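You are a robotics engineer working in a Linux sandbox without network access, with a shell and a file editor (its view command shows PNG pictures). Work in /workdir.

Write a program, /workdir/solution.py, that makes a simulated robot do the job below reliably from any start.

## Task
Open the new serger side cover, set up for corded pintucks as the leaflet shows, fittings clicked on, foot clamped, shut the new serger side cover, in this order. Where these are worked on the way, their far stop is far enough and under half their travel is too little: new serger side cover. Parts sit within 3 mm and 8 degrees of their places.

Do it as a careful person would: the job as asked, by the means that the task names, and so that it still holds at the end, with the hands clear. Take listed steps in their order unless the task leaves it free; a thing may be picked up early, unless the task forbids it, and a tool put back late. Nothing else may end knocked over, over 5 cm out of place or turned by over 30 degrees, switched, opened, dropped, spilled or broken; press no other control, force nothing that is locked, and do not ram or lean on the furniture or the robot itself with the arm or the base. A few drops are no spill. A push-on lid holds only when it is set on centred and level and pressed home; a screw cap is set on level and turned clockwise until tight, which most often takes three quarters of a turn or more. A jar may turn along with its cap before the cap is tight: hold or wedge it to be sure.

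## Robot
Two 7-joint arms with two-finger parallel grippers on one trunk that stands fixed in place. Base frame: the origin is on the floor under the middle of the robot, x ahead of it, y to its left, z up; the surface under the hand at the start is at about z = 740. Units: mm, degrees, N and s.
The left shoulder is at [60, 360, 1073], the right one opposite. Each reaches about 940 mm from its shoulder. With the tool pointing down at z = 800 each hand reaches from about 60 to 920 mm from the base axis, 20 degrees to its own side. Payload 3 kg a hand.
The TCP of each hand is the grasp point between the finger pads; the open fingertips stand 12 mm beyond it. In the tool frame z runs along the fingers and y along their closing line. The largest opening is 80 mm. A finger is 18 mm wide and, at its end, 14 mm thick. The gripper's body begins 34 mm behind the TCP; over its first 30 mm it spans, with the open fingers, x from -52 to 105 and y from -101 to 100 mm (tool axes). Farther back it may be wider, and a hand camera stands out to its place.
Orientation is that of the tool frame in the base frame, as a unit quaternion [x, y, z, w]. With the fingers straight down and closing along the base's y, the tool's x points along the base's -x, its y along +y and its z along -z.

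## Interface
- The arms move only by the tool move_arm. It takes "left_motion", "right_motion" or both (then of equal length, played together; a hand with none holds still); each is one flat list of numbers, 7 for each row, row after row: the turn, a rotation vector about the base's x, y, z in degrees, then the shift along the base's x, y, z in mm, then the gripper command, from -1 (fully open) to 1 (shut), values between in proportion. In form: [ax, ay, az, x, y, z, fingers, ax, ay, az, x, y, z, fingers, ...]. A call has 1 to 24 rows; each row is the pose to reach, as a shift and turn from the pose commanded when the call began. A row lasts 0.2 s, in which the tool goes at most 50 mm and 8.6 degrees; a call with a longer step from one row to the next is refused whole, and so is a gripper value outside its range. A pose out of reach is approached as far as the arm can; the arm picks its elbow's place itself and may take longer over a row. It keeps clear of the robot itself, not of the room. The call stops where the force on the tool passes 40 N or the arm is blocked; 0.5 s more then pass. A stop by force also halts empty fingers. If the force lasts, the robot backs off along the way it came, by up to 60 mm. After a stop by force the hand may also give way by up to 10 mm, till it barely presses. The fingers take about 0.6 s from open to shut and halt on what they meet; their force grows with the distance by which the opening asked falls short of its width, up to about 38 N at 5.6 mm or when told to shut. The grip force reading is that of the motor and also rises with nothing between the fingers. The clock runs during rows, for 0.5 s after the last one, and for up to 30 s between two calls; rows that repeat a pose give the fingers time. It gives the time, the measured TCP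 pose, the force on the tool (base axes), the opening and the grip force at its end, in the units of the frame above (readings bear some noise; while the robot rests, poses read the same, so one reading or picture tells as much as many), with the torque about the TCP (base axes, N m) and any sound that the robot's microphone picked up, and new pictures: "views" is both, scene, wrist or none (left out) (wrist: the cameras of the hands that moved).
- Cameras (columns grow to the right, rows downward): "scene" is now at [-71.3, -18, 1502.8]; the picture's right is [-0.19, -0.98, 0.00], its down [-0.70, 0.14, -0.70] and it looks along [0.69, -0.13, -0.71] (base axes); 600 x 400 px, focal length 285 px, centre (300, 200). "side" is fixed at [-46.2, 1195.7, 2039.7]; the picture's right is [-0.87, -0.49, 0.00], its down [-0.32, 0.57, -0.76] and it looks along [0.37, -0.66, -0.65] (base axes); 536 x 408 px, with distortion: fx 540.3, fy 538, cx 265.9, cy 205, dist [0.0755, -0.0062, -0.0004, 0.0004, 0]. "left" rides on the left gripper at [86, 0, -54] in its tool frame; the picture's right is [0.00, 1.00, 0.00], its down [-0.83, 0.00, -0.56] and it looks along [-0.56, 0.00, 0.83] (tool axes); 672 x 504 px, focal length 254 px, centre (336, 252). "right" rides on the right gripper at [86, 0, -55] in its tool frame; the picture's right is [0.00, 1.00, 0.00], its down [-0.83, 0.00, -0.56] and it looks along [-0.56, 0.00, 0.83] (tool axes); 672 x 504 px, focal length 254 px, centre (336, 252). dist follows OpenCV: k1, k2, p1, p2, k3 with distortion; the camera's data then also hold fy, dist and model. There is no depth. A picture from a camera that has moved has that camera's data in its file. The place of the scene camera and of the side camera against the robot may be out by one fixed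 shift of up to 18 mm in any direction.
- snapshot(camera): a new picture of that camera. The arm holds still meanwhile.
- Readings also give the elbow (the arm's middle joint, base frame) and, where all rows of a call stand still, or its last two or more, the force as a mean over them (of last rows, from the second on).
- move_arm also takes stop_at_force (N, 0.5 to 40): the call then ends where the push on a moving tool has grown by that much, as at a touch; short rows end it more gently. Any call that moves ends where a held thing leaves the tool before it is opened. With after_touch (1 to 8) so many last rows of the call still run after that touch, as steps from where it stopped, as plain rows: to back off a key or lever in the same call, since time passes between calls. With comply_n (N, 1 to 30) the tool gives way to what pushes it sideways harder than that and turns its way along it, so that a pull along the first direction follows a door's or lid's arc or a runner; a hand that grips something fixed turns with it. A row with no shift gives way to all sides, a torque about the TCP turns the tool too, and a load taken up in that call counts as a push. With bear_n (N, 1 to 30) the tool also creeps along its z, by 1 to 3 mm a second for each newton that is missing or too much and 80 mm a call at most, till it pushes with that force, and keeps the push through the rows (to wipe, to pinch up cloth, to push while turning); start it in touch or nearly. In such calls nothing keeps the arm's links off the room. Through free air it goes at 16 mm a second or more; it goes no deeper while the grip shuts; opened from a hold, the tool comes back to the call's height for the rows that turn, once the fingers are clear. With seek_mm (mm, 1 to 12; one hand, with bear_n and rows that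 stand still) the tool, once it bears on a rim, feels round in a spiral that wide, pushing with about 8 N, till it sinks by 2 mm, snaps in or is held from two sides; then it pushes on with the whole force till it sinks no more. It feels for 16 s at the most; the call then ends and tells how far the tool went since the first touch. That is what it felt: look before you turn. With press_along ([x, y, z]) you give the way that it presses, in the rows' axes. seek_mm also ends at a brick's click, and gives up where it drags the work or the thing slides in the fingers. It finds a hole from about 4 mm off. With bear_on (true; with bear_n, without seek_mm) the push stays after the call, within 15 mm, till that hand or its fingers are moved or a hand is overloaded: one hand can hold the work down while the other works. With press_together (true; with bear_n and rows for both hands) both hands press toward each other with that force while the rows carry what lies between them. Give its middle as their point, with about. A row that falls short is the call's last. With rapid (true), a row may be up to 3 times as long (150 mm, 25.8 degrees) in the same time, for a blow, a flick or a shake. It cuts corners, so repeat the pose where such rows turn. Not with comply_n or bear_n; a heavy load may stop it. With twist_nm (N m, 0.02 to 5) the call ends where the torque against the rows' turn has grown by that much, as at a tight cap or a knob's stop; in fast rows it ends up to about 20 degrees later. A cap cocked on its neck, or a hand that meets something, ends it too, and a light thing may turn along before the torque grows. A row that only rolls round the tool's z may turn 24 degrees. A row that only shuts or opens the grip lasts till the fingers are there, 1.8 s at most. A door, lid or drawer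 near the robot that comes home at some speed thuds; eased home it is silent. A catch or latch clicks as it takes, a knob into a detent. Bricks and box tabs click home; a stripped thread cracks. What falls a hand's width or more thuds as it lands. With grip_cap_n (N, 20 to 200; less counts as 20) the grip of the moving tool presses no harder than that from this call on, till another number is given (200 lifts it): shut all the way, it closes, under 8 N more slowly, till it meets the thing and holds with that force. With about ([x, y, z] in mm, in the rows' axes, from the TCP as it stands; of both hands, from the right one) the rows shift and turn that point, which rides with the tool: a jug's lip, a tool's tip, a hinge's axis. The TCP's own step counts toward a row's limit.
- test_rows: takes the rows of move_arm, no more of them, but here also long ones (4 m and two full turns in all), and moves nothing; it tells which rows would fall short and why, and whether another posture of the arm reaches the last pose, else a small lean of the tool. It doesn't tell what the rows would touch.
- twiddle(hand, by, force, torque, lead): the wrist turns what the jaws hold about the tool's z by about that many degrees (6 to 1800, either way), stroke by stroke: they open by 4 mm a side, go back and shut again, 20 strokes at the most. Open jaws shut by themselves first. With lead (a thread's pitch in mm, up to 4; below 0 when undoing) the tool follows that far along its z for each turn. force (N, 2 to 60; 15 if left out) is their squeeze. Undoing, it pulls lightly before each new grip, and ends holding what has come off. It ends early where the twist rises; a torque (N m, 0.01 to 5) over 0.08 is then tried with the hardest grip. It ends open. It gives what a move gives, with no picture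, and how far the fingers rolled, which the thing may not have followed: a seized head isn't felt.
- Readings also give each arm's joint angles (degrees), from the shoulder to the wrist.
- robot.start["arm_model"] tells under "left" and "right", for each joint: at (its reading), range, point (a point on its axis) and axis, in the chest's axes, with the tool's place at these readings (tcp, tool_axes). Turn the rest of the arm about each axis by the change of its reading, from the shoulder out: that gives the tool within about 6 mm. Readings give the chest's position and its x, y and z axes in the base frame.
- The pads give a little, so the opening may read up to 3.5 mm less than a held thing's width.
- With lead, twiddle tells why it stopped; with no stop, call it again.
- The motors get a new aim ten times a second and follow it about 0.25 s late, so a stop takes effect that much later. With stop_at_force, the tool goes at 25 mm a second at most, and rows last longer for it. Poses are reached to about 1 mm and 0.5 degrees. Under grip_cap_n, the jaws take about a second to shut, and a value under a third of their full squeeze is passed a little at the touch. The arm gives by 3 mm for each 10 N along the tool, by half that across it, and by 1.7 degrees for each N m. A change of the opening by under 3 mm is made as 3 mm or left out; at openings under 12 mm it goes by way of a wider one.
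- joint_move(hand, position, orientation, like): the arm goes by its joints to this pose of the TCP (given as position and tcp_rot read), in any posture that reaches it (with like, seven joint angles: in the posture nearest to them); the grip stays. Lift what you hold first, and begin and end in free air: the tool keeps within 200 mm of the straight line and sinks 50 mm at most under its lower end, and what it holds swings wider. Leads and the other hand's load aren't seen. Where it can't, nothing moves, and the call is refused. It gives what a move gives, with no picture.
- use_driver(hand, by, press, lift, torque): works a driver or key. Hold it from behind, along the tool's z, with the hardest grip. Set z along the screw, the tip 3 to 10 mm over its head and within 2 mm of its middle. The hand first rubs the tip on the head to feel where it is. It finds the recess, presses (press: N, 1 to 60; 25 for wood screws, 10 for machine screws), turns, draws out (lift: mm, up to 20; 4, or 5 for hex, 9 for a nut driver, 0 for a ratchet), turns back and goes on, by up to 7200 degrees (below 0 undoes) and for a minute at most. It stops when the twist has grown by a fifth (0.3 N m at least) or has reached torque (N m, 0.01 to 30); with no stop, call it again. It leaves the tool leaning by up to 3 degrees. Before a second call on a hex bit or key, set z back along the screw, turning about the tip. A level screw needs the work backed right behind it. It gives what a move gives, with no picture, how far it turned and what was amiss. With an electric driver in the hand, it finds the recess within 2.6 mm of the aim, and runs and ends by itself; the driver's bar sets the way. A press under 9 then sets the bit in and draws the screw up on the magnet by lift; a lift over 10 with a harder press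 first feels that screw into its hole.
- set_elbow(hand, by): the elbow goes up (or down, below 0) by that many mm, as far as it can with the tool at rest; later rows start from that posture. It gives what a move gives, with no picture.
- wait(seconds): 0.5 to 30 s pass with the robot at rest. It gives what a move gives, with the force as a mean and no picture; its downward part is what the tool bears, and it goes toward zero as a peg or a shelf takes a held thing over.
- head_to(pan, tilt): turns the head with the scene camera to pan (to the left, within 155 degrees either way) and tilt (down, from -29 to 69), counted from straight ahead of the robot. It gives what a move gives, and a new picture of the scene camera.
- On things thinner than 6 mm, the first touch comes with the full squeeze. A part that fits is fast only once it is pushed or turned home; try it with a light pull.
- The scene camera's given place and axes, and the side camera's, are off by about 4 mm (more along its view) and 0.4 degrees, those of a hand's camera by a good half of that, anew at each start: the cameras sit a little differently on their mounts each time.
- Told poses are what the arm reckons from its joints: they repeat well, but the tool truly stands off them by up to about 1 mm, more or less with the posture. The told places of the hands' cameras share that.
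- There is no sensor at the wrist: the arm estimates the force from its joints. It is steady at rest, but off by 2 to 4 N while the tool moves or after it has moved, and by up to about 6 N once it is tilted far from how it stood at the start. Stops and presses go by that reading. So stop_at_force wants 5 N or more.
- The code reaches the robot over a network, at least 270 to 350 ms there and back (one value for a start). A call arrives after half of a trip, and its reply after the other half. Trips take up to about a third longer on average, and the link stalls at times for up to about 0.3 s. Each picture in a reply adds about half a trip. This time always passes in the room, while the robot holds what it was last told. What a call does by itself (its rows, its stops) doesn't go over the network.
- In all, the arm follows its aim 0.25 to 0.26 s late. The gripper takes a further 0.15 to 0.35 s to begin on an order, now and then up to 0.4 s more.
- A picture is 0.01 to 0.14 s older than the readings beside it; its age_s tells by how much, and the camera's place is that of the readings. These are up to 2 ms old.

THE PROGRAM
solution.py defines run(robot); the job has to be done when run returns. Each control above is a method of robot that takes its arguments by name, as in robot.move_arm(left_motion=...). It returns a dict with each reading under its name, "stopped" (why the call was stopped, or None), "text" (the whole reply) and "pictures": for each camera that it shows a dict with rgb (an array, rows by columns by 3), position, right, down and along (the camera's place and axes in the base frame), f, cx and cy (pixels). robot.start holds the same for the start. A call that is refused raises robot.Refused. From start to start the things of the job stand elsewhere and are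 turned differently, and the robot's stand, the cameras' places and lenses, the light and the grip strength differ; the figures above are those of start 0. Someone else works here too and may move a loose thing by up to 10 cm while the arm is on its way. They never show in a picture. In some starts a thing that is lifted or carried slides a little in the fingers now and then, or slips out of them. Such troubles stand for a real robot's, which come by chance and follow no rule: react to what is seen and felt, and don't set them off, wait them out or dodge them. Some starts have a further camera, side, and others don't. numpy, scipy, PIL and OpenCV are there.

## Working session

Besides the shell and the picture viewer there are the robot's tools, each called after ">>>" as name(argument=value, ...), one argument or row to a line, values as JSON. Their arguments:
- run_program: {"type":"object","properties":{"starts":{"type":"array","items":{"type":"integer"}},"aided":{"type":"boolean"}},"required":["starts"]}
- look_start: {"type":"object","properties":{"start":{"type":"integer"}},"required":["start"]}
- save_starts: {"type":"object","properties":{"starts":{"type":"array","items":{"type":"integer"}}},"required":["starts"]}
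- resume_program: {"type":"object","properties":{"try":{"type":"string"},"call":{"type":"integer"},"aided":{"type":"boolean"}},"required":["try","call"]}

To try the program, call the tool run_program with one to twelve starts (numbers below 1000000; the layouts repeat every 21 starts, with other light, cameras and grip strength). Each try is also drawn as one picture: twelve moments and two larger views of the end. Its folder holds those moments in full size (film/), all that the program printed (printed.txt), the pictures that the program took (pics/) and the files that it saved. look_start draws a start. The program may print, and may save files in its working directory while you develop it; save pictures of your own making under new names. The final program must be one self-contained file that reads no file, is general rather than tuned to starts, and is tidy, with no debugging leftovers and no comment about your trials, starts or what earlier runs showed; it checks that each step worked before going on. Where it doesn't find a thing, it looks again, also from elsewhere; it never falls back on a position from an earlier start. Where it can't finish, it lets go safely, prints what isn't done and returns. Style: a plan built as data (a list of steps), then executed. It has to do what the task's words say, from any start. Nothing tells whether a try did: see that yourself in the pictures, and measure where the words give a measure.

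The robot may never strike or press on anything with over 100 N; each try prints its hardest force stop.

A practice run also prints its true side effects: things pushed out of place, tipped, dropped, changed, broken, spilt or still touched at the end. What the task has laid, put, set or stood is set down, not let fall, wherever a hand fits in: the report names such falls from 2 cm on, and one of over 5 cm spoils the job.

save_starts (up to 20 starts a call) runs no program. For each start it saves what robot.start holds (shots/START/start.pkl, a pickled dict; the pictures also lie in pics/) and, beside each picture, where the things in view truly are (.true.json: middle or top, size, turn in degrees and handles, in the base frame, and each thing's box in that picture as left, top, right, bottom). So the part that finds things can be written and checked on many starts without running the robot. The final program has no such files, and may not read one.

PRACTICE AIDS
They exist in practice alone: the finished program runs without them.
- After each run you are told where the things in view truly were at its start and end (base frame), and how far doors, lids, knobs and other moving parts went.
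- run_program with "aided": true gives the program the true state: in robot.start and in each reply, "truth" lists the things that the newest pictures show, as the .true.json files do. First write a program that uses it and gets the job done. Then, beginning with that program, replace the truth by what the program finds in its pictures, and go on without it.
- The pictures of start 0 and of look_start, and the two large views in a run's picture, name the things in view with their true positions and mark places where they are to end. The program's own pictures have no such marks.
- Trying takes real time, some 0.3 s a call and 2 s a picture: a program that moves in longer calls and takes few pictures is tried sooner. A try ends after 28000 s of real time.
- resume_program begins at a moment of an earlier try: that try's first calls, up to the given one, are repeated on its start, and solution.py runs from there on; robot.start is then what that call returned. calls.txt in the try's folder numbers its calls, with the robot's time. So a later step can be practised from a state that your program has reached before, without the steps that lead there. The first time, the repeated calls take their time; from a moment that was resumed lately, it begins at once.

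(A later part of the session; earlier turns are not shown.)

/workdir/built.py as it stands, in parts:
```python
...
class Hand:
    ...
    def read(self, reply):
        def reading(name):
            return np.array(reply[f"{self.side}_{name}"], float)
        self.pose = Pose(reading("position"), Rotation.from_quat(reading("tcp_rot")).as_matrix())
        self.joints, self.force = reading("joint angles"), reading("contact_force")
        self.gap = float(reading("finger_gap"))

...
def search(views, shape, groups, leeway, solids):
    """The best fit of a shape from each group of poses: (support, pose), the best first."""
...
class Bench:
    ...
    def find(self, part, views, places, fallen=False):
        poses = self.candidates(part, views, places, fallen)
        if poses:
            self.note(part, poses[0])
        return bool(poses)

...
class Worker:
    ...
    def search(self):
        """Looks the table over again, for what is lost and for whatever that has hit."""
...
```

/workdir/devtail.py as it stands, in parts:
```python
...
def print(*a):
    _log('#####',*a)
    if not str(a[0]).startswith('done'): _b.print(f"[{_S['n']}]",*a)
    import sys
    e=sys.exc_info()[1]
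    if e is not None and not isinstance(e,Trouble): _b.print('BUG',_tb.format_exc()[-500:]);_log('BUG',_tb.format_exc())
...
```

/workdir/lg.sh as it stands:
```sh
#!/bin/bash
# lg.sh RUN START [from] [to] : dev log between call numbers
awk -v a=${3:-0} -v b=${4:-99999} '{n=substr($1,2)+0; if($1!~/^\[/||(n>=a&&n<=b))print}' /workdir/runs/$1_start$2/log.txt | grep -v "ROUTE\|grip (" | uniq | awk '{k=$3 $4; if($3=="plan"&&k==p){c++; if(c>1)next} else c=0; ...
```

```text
truly, parts that move: new serger side cover turns from 0 (shut) to 55 (open) degrees: -0 at the start, -0 to 55 on the way, 55 at the end; new serger hem selector slides from 0 (shut) to 14 (open) mm: -0 at the start, -0 to -0 on the way, -0 at the end; new serger stitch length dial turns from 0 (shut) to 180 (open) degrees: 90 at the start, 90 to 90 on the way, 90 at the end; new serger presser foot lever turns from 0 (shut) to 50 (open) degrees: 0 at the start, 0 to 50 on the way, 50 at the end; new serger speed slider slides from 0 (shut) to 20 (open) mm: 0 at the start, 0 to 0 on the way, 0 at the end; new serger presser bar slides from 0 (shut) to 7 (open) mm: 0 at the start, 0 to 6.5 on the way, 6.5 at the end; new serger needle bar slides from 0 (shut) to 14 (open) mm: -0 at the start, -0 to -0 on the way, -0 at the end; new serger threading door turns from 0 (shut) to 85 (open) degrees: -0 at the start, -0 to -0 on the way, -0 at the end
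[294] trouble: put a cone holder on the left pin: the holder 2 doesn't go down on its pin
[335] trouble: put a cone holder on the right pin: no longer in its place: holder 3
[546] trouble: click the bar home: the thread bar hasn't snapped in
[578] trouble: click the bar home: the thread bar hasn't snapped in
[610] trouble: click the bar home: the thread bar hasn't snapped in
[642] trouble: click the bar home: the thread bar hasn't snapped in
[674] trouble: click the bar home: the thread bar hasn't snapped in
[706] trouble: click the bar home: the thread bar hasn't snapped in
[737] trouble: click the bar home: the thread bar hasn't snapped in
[769] trouble: click the bar home: the thread bar hasn't snapped in
[771] not done: click the bar home; shut the side cover; take the hands clear
calls 771 cpu 129

start 135: the program ran to its end; ended at 1102 s after 532 calls; force stops 0; side effects: none; picture: runs/054_start135/film.png
truly, at the start (base frame, mm): new serger side cover middle [479.0, 131.0, 809.0], turned to -0.0 degrees (shut 0.0, open 55.0); corded tuck foot middle [604.0, 420.0, 764.0], turned -90.0 degrees; cone holder middle [612.0, -165.0, 762.0], turned -122.0 degrees; serger cone middle [773.0, -326.0, 796.0], turned -70.0 degrees; cone holder middle [575.0, -318.0, 762.0], turned -74.0 degrees; serger cone middle [661.0, -354.0, 796.0], turned -104.0 degrees; cone holder middle [542.0, -441.0, 762.0], turned -68.0 degrees; serger cone middle [713.0, -221.0, 796.0], turned -65.0 degrees; cord reel middle [514.0, -173.0, 758.0], turned -119.0 degrees; pintuck guide middle [609.0, 369.0, 763.0], turned -90.0 degrees; reel cap middle [515.0, -240.0, 746.0], turned -102.0 degrees; thread bar middle [902.0, -187.0, 840.0], turned -171.0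 degrees; new serger presser foot lever middle [491.0, 198.0, 912.0], turned to 0.0 degrees (shut 0.0, open 50.0); new serger stitch length dial middle [622.0, -133.0, 962.0], turned to 90.0 degrees (shut 0.0, open 180.0); new serger speed slider middle [526.0, 50.0, 959.0], slid to 0.0 (shut 0.0, open 20.0); new serger hem selector middle [571.0, -82.0, 964.0], slid to -0.0 (shut 0.0, open 14.0)
truly, at the end (base frame, mm): new serger side cover middle [479.0, 131.0, 809.0], turned to -0.0 degrees (shut 0.0, open 55.0); corded tuck foot middle [513.0, 94.0, 859.0], turned -69.0 degrees; cone holder middle [771.0, -93.0, 971.0], turned -72.0 degrees; serger cone middle [725.0, 49.0, 1009.0], turned -65.0 degrees; cone holder middle [750.0, -20.0, 971.0], turned -154.0 degrees; serger cone middle [749.0, -19.0, 1009.0], turned 145.0 degrees; cone holder middle [725.0, 48.0, 971.0], turned 117.0 degrees; serger cone middle [771.0, -94.0, 1009.0], turned -40.0 degrees; cord reel middle [686.0, -129.0, 967.0], turned 2.0 degrees; pintuck guide middle [470.0, 82.0, 856.0], turned -70.0 degrees; reel cap middle [686.0, -130.0, 991.0], turned -72.0 degrees; thread bar middle [686.0, -22.0, 1198.0], turned -70.0 degrees; new serger presser foot lever middle [496.0, 200.0, 900.0], turned to 50.0 degrees (shut 0.0, open 50.0)
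truly, parts that move: new serger side cover turns from 0 (shut) to 55 (open) degrees: -0 at the start, -0 to 55 on the way, -0 at the end; new serger presser foot lever turns from 0 (shut) to 50 (open) degrees: 0 at the start, 0 to 50 on the way, 50 at the end; new serger stitch length dial turns from 0 (shut) to 180 (open) degrees: 90 at the start, 90 to 90 on the way, 90 at the end; new serger speed slider slides from 0 (shut) to 20 (open) mm: 0 at the start, 0 to 0 on the way, 0 at the end; new serger hem selector slides from 0 (shut) to 14 (open) mm: -0 at the start, -0 to -0 on the way, -0 at the end; new serger threading door turns from 0 (shut) to 85 (open) degrees: -0 at the start, -0 to -0 on the way, -0 at the end; new serger presser bar slides from 0 (shut) to 7 (open) mm: 0 at the start, 0 to 6.6 on the way, 6.5 at the end; new serger needle bar slides from 0 (shut) to 14 (open) mm: -0 at the start, -0 to -0 on the way, -0 at the end
calls 532 cpu 127

start 136: the program ran to its end; ended at 1078 s after 547 calls; force stops 0; side effects: none; picture: runs/054_start136/film.png
truly, at the start (base frame, mm): new serger side cover middle [429.0, -19.0, 809.0], turned to -0.0 degrees (shut 0.0, open 55.0); corded tuck foot middle [541.0, 328.0, 764.0], turned -96.0 degrees; cone holder middle [530.0, -390.0, 762.0], turned -81.0 degrees; serger cone middle [626.0, -480.0, 796.0], turned -94.0 degrees; cone holder middle [450.0, -387.0, 762.0], turned -82.0 degrees; serger cone middle [717.0, -536.0, 796.0], turned -70.0 degrees; cone holder middle [538.0, -595.0, 762.0], turned -86.0 degrees; serger cone middle [652.0, -400.0, 796.0], turned -103.0 degrees; cord reel middle [505.0, -307.0, 758.0], turned -118.0 degrees; pintuck guide middle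 [539.0, 277.0, 763.0], turned -96.0 degrees; reel cap middle [455.0, -501.0, 746.0], turned -96.0 degrees; thread bar middle [887.0, -411.0, 840.0], turned 154.0 degrees; new serger hem selector middle [521.0, -232.0, 964.0], slid to -0.0 (shut 0.0, open 14.0); new serger stitch length dial middle [572.0, -283.0, 962.0], turned to 90.0 degrees (shut 0.0, open 180.0); new serger speed slider middle [476.0, -100.0, 959.0], slid to 0.0 (shut 0.0, open 20.0); new serger presser foot lever middle [441.0, 48.0, 912.0], turned to 0.0 degrees (shut 0.0, open 50.0)
truly, at the end (base frame, mm): new serger side cover middle [429.0, -19.0, 809.0], turned to 0.0 degrees (shut 0.0, open 55.0); corded tuck foot middle [464.0, -57.0, 859.0], turned -70.0 degrees; cone holder middle [675.0, -103.0, 971.0], turned 144.0 degrees; serger cone middle [675.0, -103.0, 1009.0], turned -91.0 degrees; cone holder middle [721.0, -244.0, 971.0], turned -7.0 degrees; serger cone middle [700.0, -172.0, 1009.0], turned -34.0 degrees; cone holder middle [699.0, -171.0, 971.0], turned 59.0 degrees; serger cone middle [721.0, -245.0, 1009.0], turned -63.0 degrees; cord reel middle [635.0, -280.0, 967.0], turned -28.0 degrees; pintuck guide middle [420.0, -68.0, 856.0], turned -70.0 degrees; reel cap middle [635.0, -280.0, 991.0], turned -67.0 degrees; thread bar middle [636.0, -173.0, 1198.0], turned -69.0 degrees; new serger stitch length dial middle [572.0, -283.0, 962.0], turned to 90.0 degrees (shut 0.0, open 180.0); new serger hem selector middle [521.0, -232.0, 964.0], slid to -0.0 (shut 0.0, open 14.0)
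truly, parts that move: new serger side cover turns from 0 (shut) to 55 (open) degrees: -0 at the start, -0 to 55 on the way, 0 at the end; new serger hem selector slides from 0 (shut) to 14 (open) mm: -0 at the start, -0 to -0 on the way, -0 at the end; new serger stitch length dial turns from 0 (shut) to 180 (open) degrees: 90 at the start, 90 to 90 on the way, 90 at the end; new serger speed slider slides from 0 (shut) to 20 (open) mm: 0 at the start, 0 to 0 on the way, 0 at the end; new serger presser foot lever turns from 0 (shut) to 50 (open) degrees: 0 at the start, 0 to 50 on the way, 50 at the end; new serger threading door turns from 0 (shut) to 85 (open) degrees: -0 at the start, -0 to -0 on the way, -0 at the end; new serger presser bar slides from 0 (shut) to 7 (open) mm: 0 at the start, 0 to 6.5 on the way, 6.5 at the end; new serger needle bar slides from 0 (shut) to 14 (open) mm: -0 at the start, -0 to -0 on the way, -0 at the end
calls 547 cpu 108

start 137: the program ran to its end; ended at 1090 s after 514 calls; force stops 0; side effects: none; picture: runs/054_start137/film.png
truly, at the start (base frame, mm): new serger side cover middle [479.0, 31.0, 809.0], turned to -0.0 degrees (shut 0.0, open 55.0); corded tuck foot middle [601.0, 252.0, 764.0], turned -53.0 degrees; cone holder middle [536.0, -216.0, 762.0], turned -81.0 degrees; serger cone middle [739.0, -422.0, 796.0], turned -102.0 degrees; cone holder middle [618.0, -379.0, 762.0], turned -79.0 degrees; serger cone middle [699.0, -516.0, 796.0], turned -82.0 degrees; cone holder middle [556.0, -548.0, 762.0], turned -66.0 degrees; serger cone middle [705.0, -327.0, 796.0], turned -110.0 degrees; cord reel middle [511.0, -353.0, 758.0], turned -100.0 degrees; pintuck guide middle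 [635.0, 214.0, 763.0], turned -53.0 degrees; reel cap middle [398.0, -408.0, 746.0], turned -88.0 degrees; thread bar middle [920.0, -310.0, 840.0], turned -180.0 degrees; new serger speed slider middle [526.0, -50.0, 959.0], slid to 0.0 (shut 0.0, open 20.0); new serger presser foot lever middle [491.0, 98.0, 912.0], turned to 0.0 degrees (shut 0.0, open 50.0); new serger presser bar middle [550.0, 7.0, 898.0], slid to 0.0 (shut 0.0, open 7.0); new serger needle bar middle [515.0, -6.0, 891.0], slid to -0.0 (shut 0.0, open 14.0)
truly, at the end (base frame, mm): new serger side cover middle [479.0, 31.0, 809.0], turned to 0.0 degrees (shut 0.0, open 55.0); corded tuck foot middle [514.0, -7.0, 859.0], turned -70.0 degrees; cone holder middle [771.0, -193.0, 971.0], turned -21.0 degrees; serger cone middle [725.0, -53.0, 1009.0], turned -102.0 degrees; cone holder middle [725.0, -53.0, 971.0], turned 126.0 degrees; serger cone middle [750.0, -121.0, 1009.0], turned -62.0 degrees; cone holder middle [750.0, -120.0, 971.0], turned 139.0 degrees; serger cone middle [771.0, -195.0, 1009.0], turned -80.0 degrees; cord reel middle [686.0, -230.0, 967.0], turned 69.0 degrees; pintuck guide middle [470.0, -18.0, 856.0], turned -70.0 degrees; reel cap middle [685.0, -230.0, 991.0], turned -57.0 degrees; thread bar middle [686.0, -122.0, 1198.0], turned -70.0 degrees; new serger stitch length dial middle [622.0, -233.0, 962.0], turned to 90.0 degrees (shut 0.0, open 180.0); new serger hem selector middle [571.0, -182.0, 964.0], slid to -0.0 (shut 0.0, open 14.0)
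truly, parts that move: new serger side cover turns from 0 (shut) to 55 (open) degrees: -0 at the start, -0 to 55 on the way, 0 at the end; new serger speed slider slides from 0 (shut) to 20 (open) mm: 0 at the start, 0 to 0 on the way, 0 at the end; new serger presser foot lever turns from 0 (shut) to 50 (open) degrees: 0 at the start, 0 to 50 on the way, 50 at the end; new serger presser bar slides from 0 (shut) to 7 (open) mm: 0 at the start, 0 to 6.6 on the way, 6.6 at the end; new serger needle bar slides from 0 (shut) to 14 (open) mm: -0 at the start, -0 to -0 on the way, -0 at the end; new serger stitch length dial turns from 0 (shut) to 180 (open) degrees: 90 at the start, 90 to 90 on the way, 90 at the end; new serger hem selector slides from 0 (shut) to 14 (open) mm: -0 at the start, -0 to -0 on the way, -0 at the end; new serger threading door turns from 0 (shut) to 85 (open) degrees: -0 at the start, -0 to -0 on the way, -0 at the end
calls 514 cpu 113

start 138: the program ran to its end; ended at 990 s after 481 calls; force stops 0; side effects: none; picture: runs/054_start138/film.png
truly, at the start (base frame, mm): new serger side cover middle [429.0, -19.0, 809.0], turned to -0.0 degrees (shut 0.0, open 55.0); corded tuck foot middle [525.0, 162.0, 764.0], turned -118.0 degrees; cone holder middle [461.0, -368.0, 762.0], turned -116.0 degrees; serger cone middle [716.0, -449.0, 796.0], turned -79.0 degrees; cone holder middle [621.0, -494.0, 762.0], turned -116.0 degrees; serger cone middle [653.0, -603.0, 796.0], turned -91.0 degrees; cone holder middle [531.0, -463.0, 762.0], turned -82.0 degrees; serger cone middle [617.0, -362.0, 796.0], turned -103.0 degrees; cord reel middle [466.0, -256.0, 758.0], turned -67.0 degrees; pintuck guide middle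 [505.0, 115.0, 763.0], turned -118.0 degrees; reel cap middle [447.0, -441.0, 746.0], turned -67.0 degrees; thread bar middle [800.0, -325.0, 840.0], turned -159.0 degrees; new serger hem selector middle [521.0, -232.0, 964.0], slid to -0.0 (shut 0.0, open 14.0); new serger stitch length dial middle [572.0, -283.0, 962.0], turned to 90.0 degrees (shut 0.0, open 180.0); new serger presser foot lever middle [441.0, 48.0, 912.0], turned to 0.0 degrees (shut 0.0, open 50.0); new serger speed slider middle [476.0, -100.0, 959.0], slid to 0.0 (shut 0.0, open 20.0)
truly, at the end (base frame, mm): new serger side cover middle [429.0, -19.0, 809.0], turned to -0.0 degrees (shut 0.0, open 55.0); corded tuck foot middle [464.0, -56.0, 859.0], turned -69.0 degrees; cone holder middle [675.0, -103.0, 971.0], turned 90.0 degrees; serger cone middle [675.0, -104.0, 1009.0], turned -80.0 degrees; cone holder middle [722.0, -244.0, 971.0], turned -41.0 degrees; serger cone middle [699.0, -171.0, 1009.0], turned -61.0 degrees; cone holder middle [700.0, -171.0, 971.0], turned 28.0 degrees; serger cone middle [721.0, -245.0, 1009.0], turned -78.0 degrees; cord reel middle [635.0, -280.0, 967.0], turned 8.0 degrees; pintuck guide middle [420.0, -68.0, 856.0], turned -69.0 degrees; reel cap middle [635.0, -280.0, 991.0], turned -37.0 degrees; thread bar middle [636.0, -173.0, 1198.0], turned -69.0 degrees; new serger stitch length dial middle [572.0, -283.0, 962.0], turned to 90.0 degrees (shut 0.0, open 180.0); new serger hem selector middle [521.0, -232.0, 964.0], slid to -0.0 (shut 0.0, open 14.0)
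truly, parts that move: new serger side cover turns from 0 (shut) to 55 (open) degrees: -0 at the start, -0 to 55 on the way, -0 at the end; new serger hem selector slides from 0 (shut) to 14 (open) mm: -0 at the start, -0 to -0 on the way, -0 at the end; new serger stitch length dial turns from 0 (shut) to 180 (open) degrees: 90 at the start, 90 to 90 on the way, 90 at the end; new serger presser foot lever turns from 0 (shut) to 50 (open) degrees: 0 at the start, 0 to 50 on the way, 50 at the end; new serger speed slider slides from 0 (shut) to 20 (open) mm: 0 at the start, 0 to 0 on the way, 0 at the end; new serger threading door turns from 0 (shut) to 85 (open) degrees: -0 at the start, -0 to -0 on the way, -0 at the end; new serger presser bar slides from 0 (shut) to 7 (open) mm: 0 at the start, 0 to 6.6 on the way, 6.5 at the end; new serger needle bar slides from 0 (shut) to 14 (open) mm: -0 at the start, -0 to -0 on the way, -0 at the end
calls 481 cpu 105

start 139: the program ran to its end; ended at 1175 s after 541 calls; force stops 0; side effects: none; picture: runs/054_start139/film.png
truly, at the start (base frame, mm): new serger side cover middle [579.0, 131.0, 809.0], turned to -0.0 degrees (shut 0.0, open 55.0); corded tuck foot middle [728.0, 442.0, 764.0], turned -117.0 degrees; cone holder middle [664.0, -247.0, 762.0], turned -81.0 degrees; serger cone middle [773.0, -318.0, 796.0], turned -92.0 degrees; cone holder middle [758.0, -230.0, 762.0], turned -108.0 degrees; serger cone middle [783.0, -460.0, 796.0], turned -92.0 degrees; cone holder middle [643.0, -440.0, 762.0], turned -65.0 degrees; serger cone middle [662.0, -155.0, 796.0], turned -109.0 degrees; cord reel middle [583.0, -250.0, 758.0], turned -100.0 degrees; pintuck guide middle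 [708.0, 395.0, 763.0], turned -117.0 degrees; reel cap middle [696.0, -326.0, 746.0], turned -85.0 degrees; thread bar middle [949.0, -327.0, 840.0], turned -159.0 degrees; new serger presser foot lever middle [591.0, 198.0, 912.0], turned to 0.0 degrees (shut 0.0, open 50.0); new serger stitch length dial middle [722.0, -133.0, 962.0], turned to 90.0 degrees (shut 0.0, open 180.0); new serger speed slider middle [626.0, 50.0, 959.0], slid to 0.0 (shut 0.0, open 20.0); new serger hem selector middle [671.0, -82.0, 964.0], slid to -0.0 (shut 0.0, open 14.0)
truly, at the end (base frame, mm): new serger side cover middle [579.0, 131.0, 809.0], turned to 0.0 degrees (shut 0.0, open 55.0); corded tuck foot middle [614.0, 93.0, 859.0], turned -70.0 degrees; cone holder middle [871.0, -93.0, 971.0], turned -141.0 degrees; serger cone middle [826.0, 49.0, 1009.0], turned -62.0 degrees; cone holder middle [825.0, 48.0, 971.0], turned -148.0 degrees; serger cone middle [851.0, -20.0, 1009.0], turned -151.0 degrees; cone holder middle [850.0, -20.0, 971.0], turned -136.0 degrees; serger cone middle [871.0, -94.0, 1009.0], turned -70.0 degrees; cord reel middle [786.0, -129.0, 967.0], turned 120.0 degrees; pintuck guide middle [570.0, 82.0, 856.0], turned -68.0 degrees; reel cap middle [785.0, -130.0, 991.0], turned -54.0 degrees; thread bar middle [787.0, -22.0, 1198.0], turned -71.0 degrees; new serger presser foot lever middle [596.0, 200.0, 900.0], turned to 50.0 degrees (shut 0.0, open 50.0)
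truly, parts that move: new serger side cover turns from 0 (shut) to 55 (open) degrees: -0 at the start, -0 to 55 on the way, 0 at the end; new serger presser foot lever turns from 0 (shut) to 50 (open) degrees: 0 at the start, 0 to 50 on the way, 50 at the end; new serger stitch length dial turns from 0 (shut) to 180 (open) degrees: 90 at the start, 90 to 90 on the way, 90 at the end; new serger speed slider slides from 0 (shut) to 20 (open) mm: 0 at the start, 0 to 0 on the way, 0 at the end; new serger hem selector slides from 0 (shut) to 14 (open) mm: -0 at the start, -0 to -0 on the way, -0 at the end; new serger needle bar slides from 0 (shut) to 14 (open) mm: -0 at the start, -0 to -0 on the way, -0 at the end; new serger presser bar slides from 0 (shut) to 7 (open) mm: 0 at the start, 0 to 6.6 on the way, 6.5 at the end; new serger looper cover turns from 0 (shut) to 80 (open) degrees: 0 at the start, 0 to 0 on the way, -0 at the end
calls 541 cpu 161

start 145: the program ran to its end; ended at 1170 s after 571 calls; force stops 0; side effects: none; picture: runs/054_start145/film.png
truly, at the start (base frame, mm): new serger side cover middle [379.0, -69.0, 809.0], turned to -0.0 degrees (shut 0.0, open 55.0); corded tuck foot middle [429.0, 231.0, 764.0], turned -97.0 degrees; cone holder middle [553.0, -393.0, 762.0], turned -117.0 degrees; serger cone middle [646.0, -516.0, 796.0], turned -99.0 degrees; cone holder middle [403.0, -440.0, 762.0], turned -90.0 degrees; serger cone middle [618.0, -623.0, 796.0], turned -78.0 degrees; cone holder middle [479.0, -613.0, 762.0], turned -122.0 degrees; serger cone middle [559.0, -471.0, 796.0], turned -92.0 degrees; cord reel middle [467.0, -357.0, 758.0], turned -121.0 degrees; pintuck guide middle [426.0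, 180.0, 763.0], turned -97.0 degrees; reel cap middle [402.0, -542.0, 746.0], turned -76.0 degrees; thread bar middle [751.0, -380.0, 840.0], turned -162.0 degrees; new serger stitch length dial middle [522.0, -333.0, 962.0], turned to 90.0 degrees (shut 0.0, open 180.0); new serger hem selector middle [471.0, -282.0, 964.0], slid to -0.0 (shut 0.0, open 14.0); new serger presser foot lever middle [391.0, -2.0, 912.0], turned to 0.0 degrees (shut 0.0, open 50.0); new serger speed slider middle [426.0, -150.0, 959.0], slid to 0.0 (shut 0.0, open 20.0)
truly, at the end (base frame, mm): new serger side cover middle [379.0, -69.0, 809.0], turned to 0.0 degrees (shut 0.0, open 55.0); corded tuck foot middle [413.0, -106.0, 859.0], turned -70.0 degrees; cone holder middle [672.0, -294.0, 971.0], turned -67.0 degrees; serger cone middle [625.0, -152.0, 1009.0], turned -80.0 degrees; cone holder middle [626.0, -152.0, 971.0], turned 115.0 degrees; serger cone middle [651.0, -220.0, 1009.0], turned -48.0 degrees; cone holder middle [650.0, -220.0, 971.0], turned 52.0 degrees; serger cone middle [672.0, -294.0, 1009.0], turned -50.0 degrees; cord reel middle [586.0, -329.0, 967.0], turned -31.0 degrees; pintuck guide middle [370.0, -118.0, 856.0], turned -69.0 degrees; reel cap middle [586.0, -330.0, 991.0], turned -46.0 degrees; thread bar middle [586.0, -222.0, 1198.0], turned -69.0 degrees; new serger stitch length dial middle [522.0, -333.0, 962.0], turned to 90.0 degrees (shut 0.0, open 180.0); new serger hem selector middle [471.0, -282.0, 964.0], slid to -0.0 (shut 0.0, open 14.0); new serger speed slider middle [426.0, -150.0, 959.0], slid to 0.0 (shut 0.0, open 20.0); new serger threading door middle [474.0, -281.0, 850.0], turned to -0.0 degrees (shut 0.0, open 85.0)
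truly, parts that move: new serger side cover turns from 0 (shut) to 55 (open) degrees: -0 at the start, -0 to 55 on the way, 0 at the end; new serger stitch length dial turns from 0 (shut) to 180 (open) degrees: 90 at the start, 90 to 90 on the way, 90 at the end; new serger hem selector slides from 0 (shut) to 14 (open) mm: -0 at the start, -0 to -0 on the way, -0 at the end; new serger presser foot lever turns from 0 (shut) to 50 (open) degrees: 0 at the start, 0 to 50 on the way, 50 at the end; new serger speed slider slides from 0 (shut) to 20 (open) mm: 0 at the start, 0 to 0 on the way, 0 at the end; new serger threading door turns from 0 (shut) to 85 (open) degrees: -0 at the start, -0 to -0 on the way, -0 at the end; new serger needle bar slides from 0 (shut) to 14 (open) mm: -0 at the start, -0 to -0 on the way, -0 at the end; new serger power switch turns from -12 (shut) to 12 (open) degrees: -12 at the start, -12 to -12 on the way, -12 at the end
[226] trouble: click the guide into its pocket: the left hand finds no way
[264] trouble: put a cone holder on the middle pin: no longer in its place: holder 1
[322] trouble: put a cone holder on the right pin: what was gripped has slipped out of the fingers
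calls 571 cpu 145
```

```bash
cd /workdir; N=60 W=220 ./lg.sh 054 129 40 110 | grep -v "measure search\|look .* 12[012][0-9]\.\|look .* 1199"; echo; N=70 W=220 ./lg.sh 054 134 470 550 | grep -v "plan "
```

```text
[45 t112]   look left [58.1, 144.6, 923.2] az -32 tilt 30 gap 30.2
[47 t115]   look left [58.1, 144.7, 828.2] az -32 tilt 30 gap 30.2
[47 t115]   measure approach foot True [61.7, 139.5, 760.0] yaw -142.0 lean 0 by [0.0, -0.1, 0.0] [0.9]
[47 t115]   measure approach foot True [61.7, 139.5, 760.0] yaw -142.0 lean 0 by [0.0, -0.0, 0.0] [0.98, 0.91]
[50 t121]   touch short 0.5 [57.7, 144.8, 772.6]
[51 t123]   HOLD foot 18.0
[55 t133]   REFUSED what was gripped has slipped out of the fingers [442.0, 171.0, 1053.0] [37.0, -32.0, -13.0, 162.0, 5.0, 21.0, 14.0] [439.0, 166.0, 1053.0] [40.0, -32.0, -16.0, 162.0, 2.0, 20.0, 18.0]
[55 t133] ##### trouble: lay the foot ready on the needle plate: what was gripped has slipped out of the fingers
[56 t135]   call move_arm left [-7.0, 57.0, 1053.4] F [-0.1, -0.7, 0.6] gap 79.9 ['heard: thud']  
[84 t183]   candidates foot 11 ['[30.0, 153.7, 749.3] yaw 120.2 lean 90', '[-370.1, 362.5, 740.0] yaw 132.5 lean 0', '[-75.1, -67.1, 863.0] yaw -178.9 lean 180', '[-311.6, -307.2, 748.0] yaw 156.4 lean 180'] 12s
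[90 t210]   look left [58.3, 139.1, 826.8] az -10 tilt -0 gap 79.9
[96 t220]   look left [-5.6, 147.7, 826.8] az -145 tilt -0 gap 79.9
[96 t220]   candidates foot 2 [] 5s
[96 t220]   find foot False [30.0, 153.7, 749.3] yaw 120.2 lean 90 5.0s
[96 t220]   plan left [-339.6, 345.3, 821.0] az -10 tilt 0 None 0.0s [-16.0, 4.0, 31.0, 162.0, -8.0, 15.0, -123.0]
[96 t220]   plan left [-360.8, 329.0, 821.0] az -55 tilt 0 None 0.0s [-16.0, 4.0, 31.0, 162.0, -8.0, 15.0, -123.0]
[99 t234]   REFUSED joint_move was refused: it found no way there; nothing moved [-7.0, 519.0, 786.0] [-110.0, 19.0, -31.0, 164.0, -125.0, -20.0, -59.0] [-12.0, 336.0, 828.0] [-137.0, 25.0, -49.0, 164.0, -161.0, -30.0, -
[100 t234]   REFUSED joint_move was refused: it found no way there; nothing moved [-7.0, 519.0, 786.0] [-110.0, 19.0, -31.0, 164.0, -125.0, -20.0, -59.0] [-29.0, 397.0, 809.0] [-128.0, 23.0, -43.0, 164.0, -149.0, -27.0, 
[101 t234]   REFUSED joint_move was refused: it found no way there; nothing moved [-7.0, 519.0, 786.0] [-110.0, 19.0, -31.0, 164.0, -125.0, -20.0, -59.0] [-27.0, 460.0, 795.0] [-119.0, 21.0, -37.0, 164.0, -137.0, -23.0, 
[102 t236]   call move_arm left [-322.9, 522.6, 788.9] F [0.9, 0.5, -0.1] gap 79.9 [] left hand out of reach, approached as fa 
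[102 t236] ##### trouble: lay the foot ready on the needle plate: the left hand was stopped: left hand out of reach, approached as far as the arm can: row 3 (row 3: the arm would meet the robot's body; short by 12.0 mm a
[102 t236]   plan left [-339.6, 345.3, 821.0] az -10 tilt 0 None 0.0s [-111.0, 20.0, -35.0, 165.0, -128.0, -21.0, -57.0]
[102 t236]   plan left [-360.8, 329.0, 821.0] az -55 tilt 0 None 0.0s [-111.0, 20.0, -35.0, 165.0, -128.0, -21.0, -57.0]
[103 t236]   REFUSED joint_move was refused: it found no way there; nothing moved [-14.0, 501.0, 789.0] [-111.0, 20.0, -35.0, 165.0, -128.0, -21.0, -57.0] [-12.0, 336.0, 828.0] [-137.0, 25.0, -49.0, 164.0, -161.0, -30.0,
[104 t236]   REFUSED joint_move was refused: it found no way there; nothing moved [-14.0, 501.0, 789.0] [-111.0, 20.0, -35.0, 165.0, -128.0, -21.0, -57.0] [-28.0, 394.0, 810.0] [-128.0, 23.0, -44.0, 164.0, -149.0, -27.0,
[105 t236]   REFUSED joint_move was refused: it found no way there; nothing moved [-14.0, 501.0, 789.0] [-111.0, 20.0, -35.0, 165.0, -128.0, -21.0, -57.0] [-28.0, 454.0, 797.0] [-119.0, 21.0, -39.0, 165.0, -137.0, -24.0,
[106 t242]   call move_arm left [-322.8, 522.7, 788.8] F [0.7, 0.6, -0.1] gap 79.9 [] left hand out of reach, approached as fa 
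[106 t242] ##### trouble: lay the foot ready on the needle plate: the left hand was stopped: left hand out of reach, approached as far as the arm can: row 1 (row 1: the arm would meet the robot's body; short by 10.0 mm a
[106 t242]   plan left [-339.6, 345.3, 821.0] az -10 tilt 0 None 0.0s [-111.0, 20.0, -35.0, 165.0, -128.0, -21.0, -57.0]
[106 t242]   plan left [-360.8, 329.0, 821.0] az -55 tilt 0 None 0.0s [-111.0, 20.0, -35.0, 165.0, -128.0, -21.0, -57.0]
[107 t242]   REFUSED joint_move was refused: it found no way there; nothing moved [-14.0, 501.0, 789.0] [-111.0, 20.0, -35.0, 165.0, -128.0, -21.0, -57.0] [-12.0, 336.0, 828.0] [-137.0, 25.0, -49.0, 164.0, -161.0, -30.0,
[108 t242]   REFUSED joint_move was refused: it found no way there; nothing moved [-14.0, 501.0, 789.0] [-111.0, 20.0, -35.0, 165.0, -128.0, -21.0, -57.0] [-28.0, 394.0, 810.0] [-128.0, 23.0, -44.0, 164.0, -149.0, -27.0,
[109 t242]   REFUSED joint_move was refused: it found no way there; nothing moved [-14.0, 501.0, 789.0] [-111.0, 20.0, -35.0, 165.0, -128.0, -21.0, -57.0] [-28.0, 454.0, 797.0] [-119.0, 21.0, -39.0, 165.0, -137.0, -24.0,
[110 t248]   call move_arm left [-322.8, 522.7, 788.8] F [0.8, 0.1, 0.1] gap 79.9 [] left hand out of reach, approached as fa 
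[110 t248] ##### trouble: lay the foot ready on the needle plate: the left hand was stopped: left hand out of reach, approached as far as the arm can: row 1 (row 1: the arm would meet the robot's body; short by 10.0 mm a
[110 t248]   plan left [-339.6, 345.3, 821.0] az -10 tilt 0 None 0.0s [-111.0, 20.0, -35.0, 165.0, -128.0, -21.0, -57.0]
[110 t248]   plan left [-360.8, 329.0, 821.0] az -55 tilt 0 None 0.0s [-111.0, 20.0, -35.0, 165.0, -128.0, -21.0, -57.0]

[470 t969]   call move_arm right [54.5, -340.2, 1005.3] F [-7.1, 1.0, 16.1] gap 19.0 ['heard: snap']  
[471 t970]   press True [54.5, -340.2, 1005.3]
[474 t975]   look right [54.6, -340.5, 1059.4] az 90 tilt 20 gap 31.0
[474 t975]   measure follow_up cap True [55.3, -337.9, 985.0] yaw 70.0 lean 0 by [-0.1, 2.0, 0.0] [0.91]
[474 t975] ##### done: click the cap on over the reel
[474 t975]   move bar right tilt -90 -90 az 122 -75 room 12 12 [0.0, 0.0, 75.0] mast [98.0, -278.8, 1109.0] yaw 90.0 lean 0 offset 0.0 [0.0, 0.0, 0.0] 0s
[480 t987]   look right [96.8, -518.4, 965.5] az 117 tilt -10 gap 26.0
[482 t990]   look right [151.2, -521.4, 925.2] az 117 tilt -10 gap 26.0
[482 t990]   measure approach bar True [272.1, -519.1, 750.3] yaw 4.6 lean 1 by [1.5, 0.6, -0.0] [0.62]
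[482 t990]   measure approach bar True [272.3, -519.2, 750.3] yaw 6.1 lean 0 by [0.2, -0.1, 0.0] [0.76, 0.64]
[485 t996]   touch short 0.6 [208.7, -524.7, 924.6]
[486 t998]   HOLD bar 7.6
[492 t1013]   carried 150 top 1340
[493 t1014]   look right [97.9, -343.7, 1338.3] az 5 tilt -175 gap 8.0
[493 t1014]   SLID in hand [0.1, -0.0, -0.4] [0.0, 0.0, 0.0]
[496 t1019]   look right [97.2, -343.5, 1326.4] az -85 tilt -85 gap 8.0
[499 t1023]   call move_arm right [94.9, -342.6, 1314.3] F [-2.5, 1.9, 0.0] gap 8.0 [] stopped in row 5 (right hand): the force 
[500 t1026]   call move_arm right [94.8, -342.2, 1284.4] F [-3.0, 0.5, 2.2] gap 8.0 [] stopped in row 11 (right hand): the forc 
[501 t1028]   call move_arm right [94.6, -342.1, 1283.1] F [-2.2, 2.6, -0.8] gap 8.0 ['heard: snap'] stopped in row 4 (right hand): the force 
[502 t1030]   call move_arm right [94.7, -342.1, 1283.1] F [-3.4, 1.5, 0.7] gap 8.0 [] stopped in row 3 (right hand): the force 
[502 t1030]   touch short 6.8 [94.7, -342.1, 1283.1]
[502 t1030]   set_down height -0.2
[505 t1034]   look right [85.5, -396.2, 1282.8] az 5 tilt -175 gap 26.0
[505 t1034]   measure follow_up bar True [98.0, -278.8, 1109.0] yaw 90.0 lean 0 by [0.0, 0.0, 0.0] [0.5]
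[505 t1034] ##### done: stand the thread bar in the mast
[511 t1047]   look right [23.2, -224.6, 1398.6] az 10 tilt 30 gap 79.6
[514 t1052]   look right [74.3, -371.5, 1363.9] az -80 tilt -30 gap 79.6
[514 t1052]   measure spot bar True [97.5, -278.8, 1108.7] yaw 90.0 lean 0 by [-0.4, -0.2, -0.3] [0.86, 0.97]
[514 t1052] ##### done: turn the bar's long arm to the left
[523 t1073]   call move_arm right [93.0, -278.8, 1301.4] F [-0.2, -3.1, 0.0] gap 0.0 [] stopped in row 10 (right hand): the forc 
[524 t1076]   call move_arm right [94.5, -278.8, 1301.2] F [0.1, -2.1, -1.1] gap 0.0 [] stopped in row 8 (right hand): the force 
[524 t1076]   touch short 5.9 [94.5, -278.8, 1301.2]
[535 t1092]   press False [90.6, -278.5, 1301.3]
[543 t1107]   look right [22.9, -224.8, 1398.5] az 10 tilt 30 gap 80.0
[546 t1112]   look right [73.5, -372.0, 1363.8] az -80 tilt -30 gap 80.0
[546 t1112]   measure spot bar True [97.4, -278.8, 1108.4] yaw 90.0 lean 0 by [-0.1, -0.0, -0.3] [0.88, 0.94]
[546 t1112] ##### trouble: click the bar home: the thread bar hasn't snapped in
```

```bash
cd /workdir; cat > t_slips.py <<'E'
import glob,re,sys
tot={};sl={}
for d in sorted(glob.glob('runs/0[45]*_start*')):
    r=d[5:8]
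    if r in('042','046','048','049','050') or int(r)<int(sys.argv[1]): continue
    try: L=open(d+'/log.txt').read().splitlines()
    except: continue
    hold=None
    for i,l in enumerate(L):
        m=re.match(r'\[(\d+) t(\d+)\]\s+HOLD (.*) ([\d.]+)$',l)
        if m: hold=(m[3].replace('orange ','').replace('yellow ','').replace('blue ','').rstrip(' 123'),int(m[2]),m[4],m[3]);tot[hold[0]]=tot.get(hold[0],0)+1
        if 'trouble' in l and 'slipped out' in l and hold:
            t=int(re.match(r'\[(\d+) t(\d+)\]',l)[2]);pos=re.findall(r'\[[-\d., ]+\]',L[i-1][12:])
            nxt=next((x for x in L[i:] if re.search(r'(find|measure spot) '+hold[3]+' True',x)),'')
            fin='not done' not in L[-1] and not any('not done' in x for x in L[-4:])
            sl[hold[0]]=sl.get(hold[0],0)+1
            print(d[5:],hold[0],hold[2],f'{t-hold[1]}s',pos[:1],'->',nxt[nxt.find('True')+5:][:42],'OK' if fin else 'FAIL')
print(tot,sl)
E
python t_slips.py 43
```

```text
044_start14 cone 40.4 7s ['[548.0, -360.0, 1168.0]'] -> [-215.1, -501.2, 740.0] yaw -20.1 lean 0 b OK
044_start16 cone 40.9 6s ['[744.0, -196.0, 1118.0]'] -> [200.4, -395.1, 769.1] yaw 173.8 lean 98 1 FAIL
045_start26 cone 40.3 2s ['[612.0, -272.0, 894.0]'] -> [4.7, -418.7, 740.0] yaw -20.0 lean 0 by [ OK
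045_start38 holder 25.4 3s ['[610.0, -592.0, 914.0]'] -> [-192.1, -523.9, 740.0] yaw -20.0 lean 0 b OK
047_start42 cone 40.2 2s ['[761.0, -444.0, 886.0]'] -> [52.9, -564.9, 740.0] yaw -20.0 lean 0 by  OK
047_start44 cap 19.5 4s ['[440.0, -235.0, 916.0]'] -> [-273.8, -296.9, 751.9] yaw 160.7 lean 177 FAIL
047_start49 guide 9.0 8s ['[447.0, 97.0, 1029.0]'] -> [-58.9, 65.4, 747.0] yaw 157.4 lean 95 8.6 FAIL
047_start49 guide 9.0 7s ['[483.0, -174.0, 914.0]'] -> [-136.2, -187.5, 750.7] yaw -120.0 lean 14 FAIL
047_start53 cone 40.5 7s ['[673.0, -239.0, 1165.0]'] -> [-25.9, -446.9, 768.7] yaw 114.6 lean 95 3 OK
051_start44 holder 28.1 4s ['[630.0, -379.0, 924.0]'] -> [-5.0, -444.9, 764.8] yaw 27.9 lean 106 3. OK
051_start51 reel 40.3 2s ['[510.0, -172.0, 863.0]'] -> [-123.5, -315.7, 740.0] yaw -20.0 lean 0 b FAIL
051_start54 reel 40.1 7s ['[470.0, -254.0, 1024.0]'] ->  FAIL
052_start120 cone 40.0 41s ['[745.0, -12.0, 1151.0]'] -> [100.3, -251.1, 977.0] yaw -82.6 lean 95 1 FAIL
052_start123 cap 19.1 4s ['[486.0, -274.0, 917.0]'] -> [-261.5, -399.2, 751.8] yaw 162.5 lean 180 OK
052_start126 foot 17.6 14s ['[419.0, 53.0, 905.0]'] -> [-87.0, 28.6, 740.0] yaw -106.2 lean 0 by  FAIL
053_start121 foot 17.6 16s ['[374.0, 140.0, 881.0]'] -> [-75.9, 49.1, 740.0] yaw -89.9 lean 0 2.9s OK
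053_start121 guide 11.2 7s ['[464.0, 393.0, 804.0]'] -> [69.7, 332.2, 746.3] yaw -141.0 lean 97 6. OK
053_start126 guide 10.6 7s ['[393.0, 160.0, 814.0]'] -> [-56.7, 134.2, 746.4] yaw -107.5 lean 96 6 OK
053_start126 guide 10.9 10s ['[393.0, 218.0, 882.0]'] -> [-83.5, 204.9, 746.3] yaw -32.0 lean 96 6. OK
054_start129 foot 18.0 10s ['[442.0, 171.0, 1053.0]'] ->  FAIL
054_start130 foot 17.8 9s ['[377.0, 146.0, 926.0]'] -> [-70.1, 100.2, 748.2] yaw 55.8 lean 180 0. OK
054_start130 reel 41.0 3s ['[500.0, -296.0, 924.0]'] -> [-158.2, -352.1, 761.4] yaw -94.5 lean 90  OK
054_start130 reel 40.3 1s ['[443.0, -369.0, 813.0]'] -> [-130.5, -347.1, 761.2] yaw 61.7 lean 90 2 OK
054_start131 reel 40.0 1s ['[456.0, -191.0, 817.0]'] -> [-106.1, -285.2, 740.0] yaw -20.3 lean 0 b OK
054_start132 cone 40.1 2s ['[794.0, -600.0, 900.0]'] -> [65.8, -632.0, 740.0] yaw -19.9 lean 0 by  OK
054_start145 cone 39.9 4s ['[558.0, -472.0, 989.0]'] -> [-10.4, -475.1, 740.0] yaw -20.1 lean 0 by OK
{'foot': 80, 'guide': 135, 'holder': 162, 'cone': 159, 'reel': 53, 'cap': 51, 'bar': 47} {'cone': 8, 'holder': 2, 'cap': 2, 'guide': 5, 'reel': 5, 'foot': 4}
```

```bash
cd /workdir; N=300 W=190 ./lg.sh 054 130 60 330 | grep -v "measure search\|look .* 12[012][0-9]\.\|look .* 1199\|plan " | head -56; echo; N=30 W=200 ./lg.sh 054 145 215 232
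```

```text
[62 t151]   look left [127.1, 229.8, 840.9] az -10 tilt -0 gap 79.9
[66 t158]   look left [63.6, 238.5, 841.2] az -145 tilt -0 gap 79.9
[66 t158]   measure spot foot True [98.3, 247.8, 760.0] yaw -130.8 lean 0 by [0.6, 0.9, 0.0] [0.98, 0.93]
[66 t158]   move foot left tilt 30 30 az -21 20 room 10 5 [0.0, 0.0, 45.0] bed [-64.0, -70.4, 855.0] yaw -90.0 lean 0 offset 0.0 [0.0, 0.0, 0.0] 1s
[70 t168]   look left [93.6, 251.8, 922.8] az -21 tilt 30 gap 30.2
[72 t172]   look left [93.7, 251.6, 828.3] az -21 tilt 30 gap 30.2
[72 t172]   measure approach foot True [99.2, 247.1, 760.0] yaw -131.0 lean 0 by [1.0, -0.4, 0.0] [0.94]
[72 t172]   measure approach foot True [98.8, 247.4, 760.0] yaw -131.1 lean 0 by [-0.4, 0.2, 0.0] [0.85, 0.94]
[75 t178]   touch short 0.7 [94.4, 250.8, 772.8]
[76 t179]   HOLD foot 17.8
[79 t188]   REFUSED what was gripped has slipped out of the fingers [377.0, 146.0, 926.0] [30.0, -4.0, -11.0, 150.0, 46.0, 60.0, -16.0] [378.0, 146.0, 926.0] [33.0, -4.0, -14.0, 149.0, 46.0,
[79 t188] ##### trouble: lay the foot ready on the needle plate: what was gripped has slipped out of the fingers
[108 t240]   candidates foot 11 ['[-68.1, 97.2, 748.0] yaw 58.0 lean 180', '[-204.3, 556.7, 749.3] yaw 20.4 lean 90', '[-453.0, 446.0, 749.3] yaw 114.0 lean 90', '[87.7, -260.0, 958.3] yaw 1
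[115 t270]   look left [-101.8, 88.2, 822.3] az -145 tilt -0 gap 79.6
[123 t287]   look left [-50.4, 127.6, 822.1] az 80 tilt -0 gap 79.6
[123 t287]   candidates foot 2 ['[-70.1, 100.2, 748.2] yaw 55.8 lean 180'] 0s
[123 t287]   find foot True [-70.1, 100.2, 748.2] yaw 55.8 lean 180 0.1s
[130 t302]   look left [-104.3, 92.0, 822.5] az -145 tilt 0 gap 79.6
[138 t318]   look left [-53.0, 130.8, 822.5] az 80 tilt -0 gap 79.6
[138 t318]   candidates foot 2 ['[-70.1, 100.4, 748.4] yaw 56.3 lean 180'] 0s
[138 t318]   find foot True [-70.1, 100.4, 748.4] yaw 56.3 lean 180 0.1s
[138 t318]   move foot right tilt -50 80 az 76 60 room 7 10 [0.0, 0.0, 45.0] bed [-101.8, -156.3, 855.0] yaw -140.1 lean 0 offset 5.5 [-0.0, -50.0, -0.0] 1s
[148 t339]   look right [-69.1, 102.2, 904.2] az 76 tilt -50 gap 52.9
[150 t341]   look right [-68.7, 102.1, 809.7] az 76 tilt -50 gap 52.9
[150 t341]   measure approach foot False [-70.1, 100.4, 748.4] yaw 56.3 lean 180 by [0.0, 0.0, 0.0] [0.31]
[158 t358]   look left [-104.4, 91.7, 822.9] az -145 tilt 0 gap 79.6
[165 t373]   look left [-52.9, 130.8, 823.2] az 80 tilt 0 gap 79.6
[165 t373]   candidates foot 2 ['[-70.0, 100.4, 748.6] yaw 55.5 lean 180'] 0s
[165 t373]   find foot True [-70.0, 100.4, 748.6] yaw 55.5 lean 180 0.1s
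[165 t373] ##### trouble: lay the foot ready on the needle plate: the foot wasn't seen as expected
[172 t388]   look left [-103.5, 91.7, 823.0] az -145 tilt -0 gap 79.6
[179 t404]   look left [-52.7, 131.0, 822.9] az 80 tilt 0 gap 79.6
[179 t404]   candidates foot 2 ['[-70.0, 100.3, 748.8] yaw 54.9 lean 180'] 0s
[179 t404]   find foot True [-70.0, 100.3, 748.8] yaw 54.9 lean 180 0.1s
[179 t404]   move foot right tilt 30 30 az -105 45 room 6 12 [0.0, 0.0, 45.0] bed [-102.1, -155.7, 863.0] yaw -155.1 lean 180 offset 0.0 [0.0, 0.0, 0.0] 2s
[187 t423]   look right [-69.2, 101.6, 904.4] az -105 tilt 30 gap 52.9
[190 t428]   look right [-68.9, 101.9, 809.2] az -105 tilt 30 gap 52.9
[190 t428]   measure approach foot True [-70.4, 97.2, 748.7] yaw 59.0 lean 180 by [0.7, -3.1, -0.0] [0.66]
[190 t428]   measure approach foot False [-70.4, 97.2, 748.7] yaw 59.0 lean 180 by [0.0, 0.0, 0.0] [0.18, 0.66]
[200 t448]   look left [-104.3, 89.0, 823.3] az -145 tilt 0 gap 79.6
[207 t463]   look left [-53.1, 127.6, 823.2] az 80 tilt -0 gap 79.6
[207 t463]   candidates foot 2 ['[-70.0, 100.3, 748.8] yaw 56.6 lean 180'] 0s
[207 t463]   find foot True [-70.0, 100.3, 748.8] yaw 56.6 lean 180 0.1s
[207 t463] ##### trouble: lay the foot ready on the needle plate: the foot wasn't seen as expected
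[215 t479]   look left [-103.8, 91.4, 822.9] az -145 tilt -0 gap 79.6
[223 t495]   look left [-52.9, 131.0, 822.9] az 80 tilt -0 gap 79.6
[223 t495]   candidates foot 2 ['[-69.9, 100.6, 748.8] yaw 54.6 lean 180'] 0s
[223 t495]   find foot True [-69.9, 100.6, 748.8] yaw 54.6 lean 180 0.1s
[223 t495]   move foot right tilt -50 80 az 75 60 room 7 10 [0.0, 0.0, 45.0] bed [-101.8, -156.3, 855.0] yaw -140.1 lean 0 offset 5.5 [-0.0, -50.0, -0.0] 0s
[230 t510]   look right [-68.5, 101.9, 904.2] az 75 tilt -50 gap 52.9
[232 t513]   look right [-68.6, 102.8, 809.3] az 75 tilt -50 gap 52.9
[232 t513]   measure approach foot True [-70.4, 102.1, 748.8] yaw 54.2 lean 180 by [-0.9, 1.3, -0.0] [0.76]
[232 t513]   measure approach foot True [-70.3, 102.1, 748.7] yaw 54.1 lean 180 by [0.0, 0.0, -0.0] [0.72, 0.77]
[235 t520]   touch short 0.9 [-68.7, 104.1, 755.0]
[236 t522]   HOLD foot 41.0
[241 t534]   carried 91 top 1115

[218 t448]   look right [-114.9, -69.7, 925.1] az 20 tilt -0 gap 80.1
[218 t448]   plate [0.5, -0.7, -0.1] yaw -0.1 lean 0
[218 t448]   at plate foot [-29.7, -70.2, 855.0] -89.2
[218 t448] ##### done: try the foot with a light pull
[225 t462]   look left [-115.2, -69.9, 925.5] az 20 tilt -0 gap 80.1
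[225 t462]   plate [-0.1, -0.4, 0.2] yaw -0.0 lean 0
[225 t462]   at plate guide [-115.5, -118.0, 855.0] -41.6
[226 t464]   plan left [-113.9, -122.4, 901.2] az 68 tilt 40 None 0.1s [53.0, 14.0, 8.0, 124.0, -3.0, 42.0, 83.0]
[226 t464] ##### trouble: click the guide into its pocket: the left hand finds no way
[229 t469]   look left [-115.1, -69.9, 925.5] az 20 tilt -0 gap 79.4
[229 t469]   plate [-0.1, -0.5, 0.2] yaw -0.0 lean 0
[229 t469]   at plate guide [-115.5, -118.0, 855.0] -41.6
```

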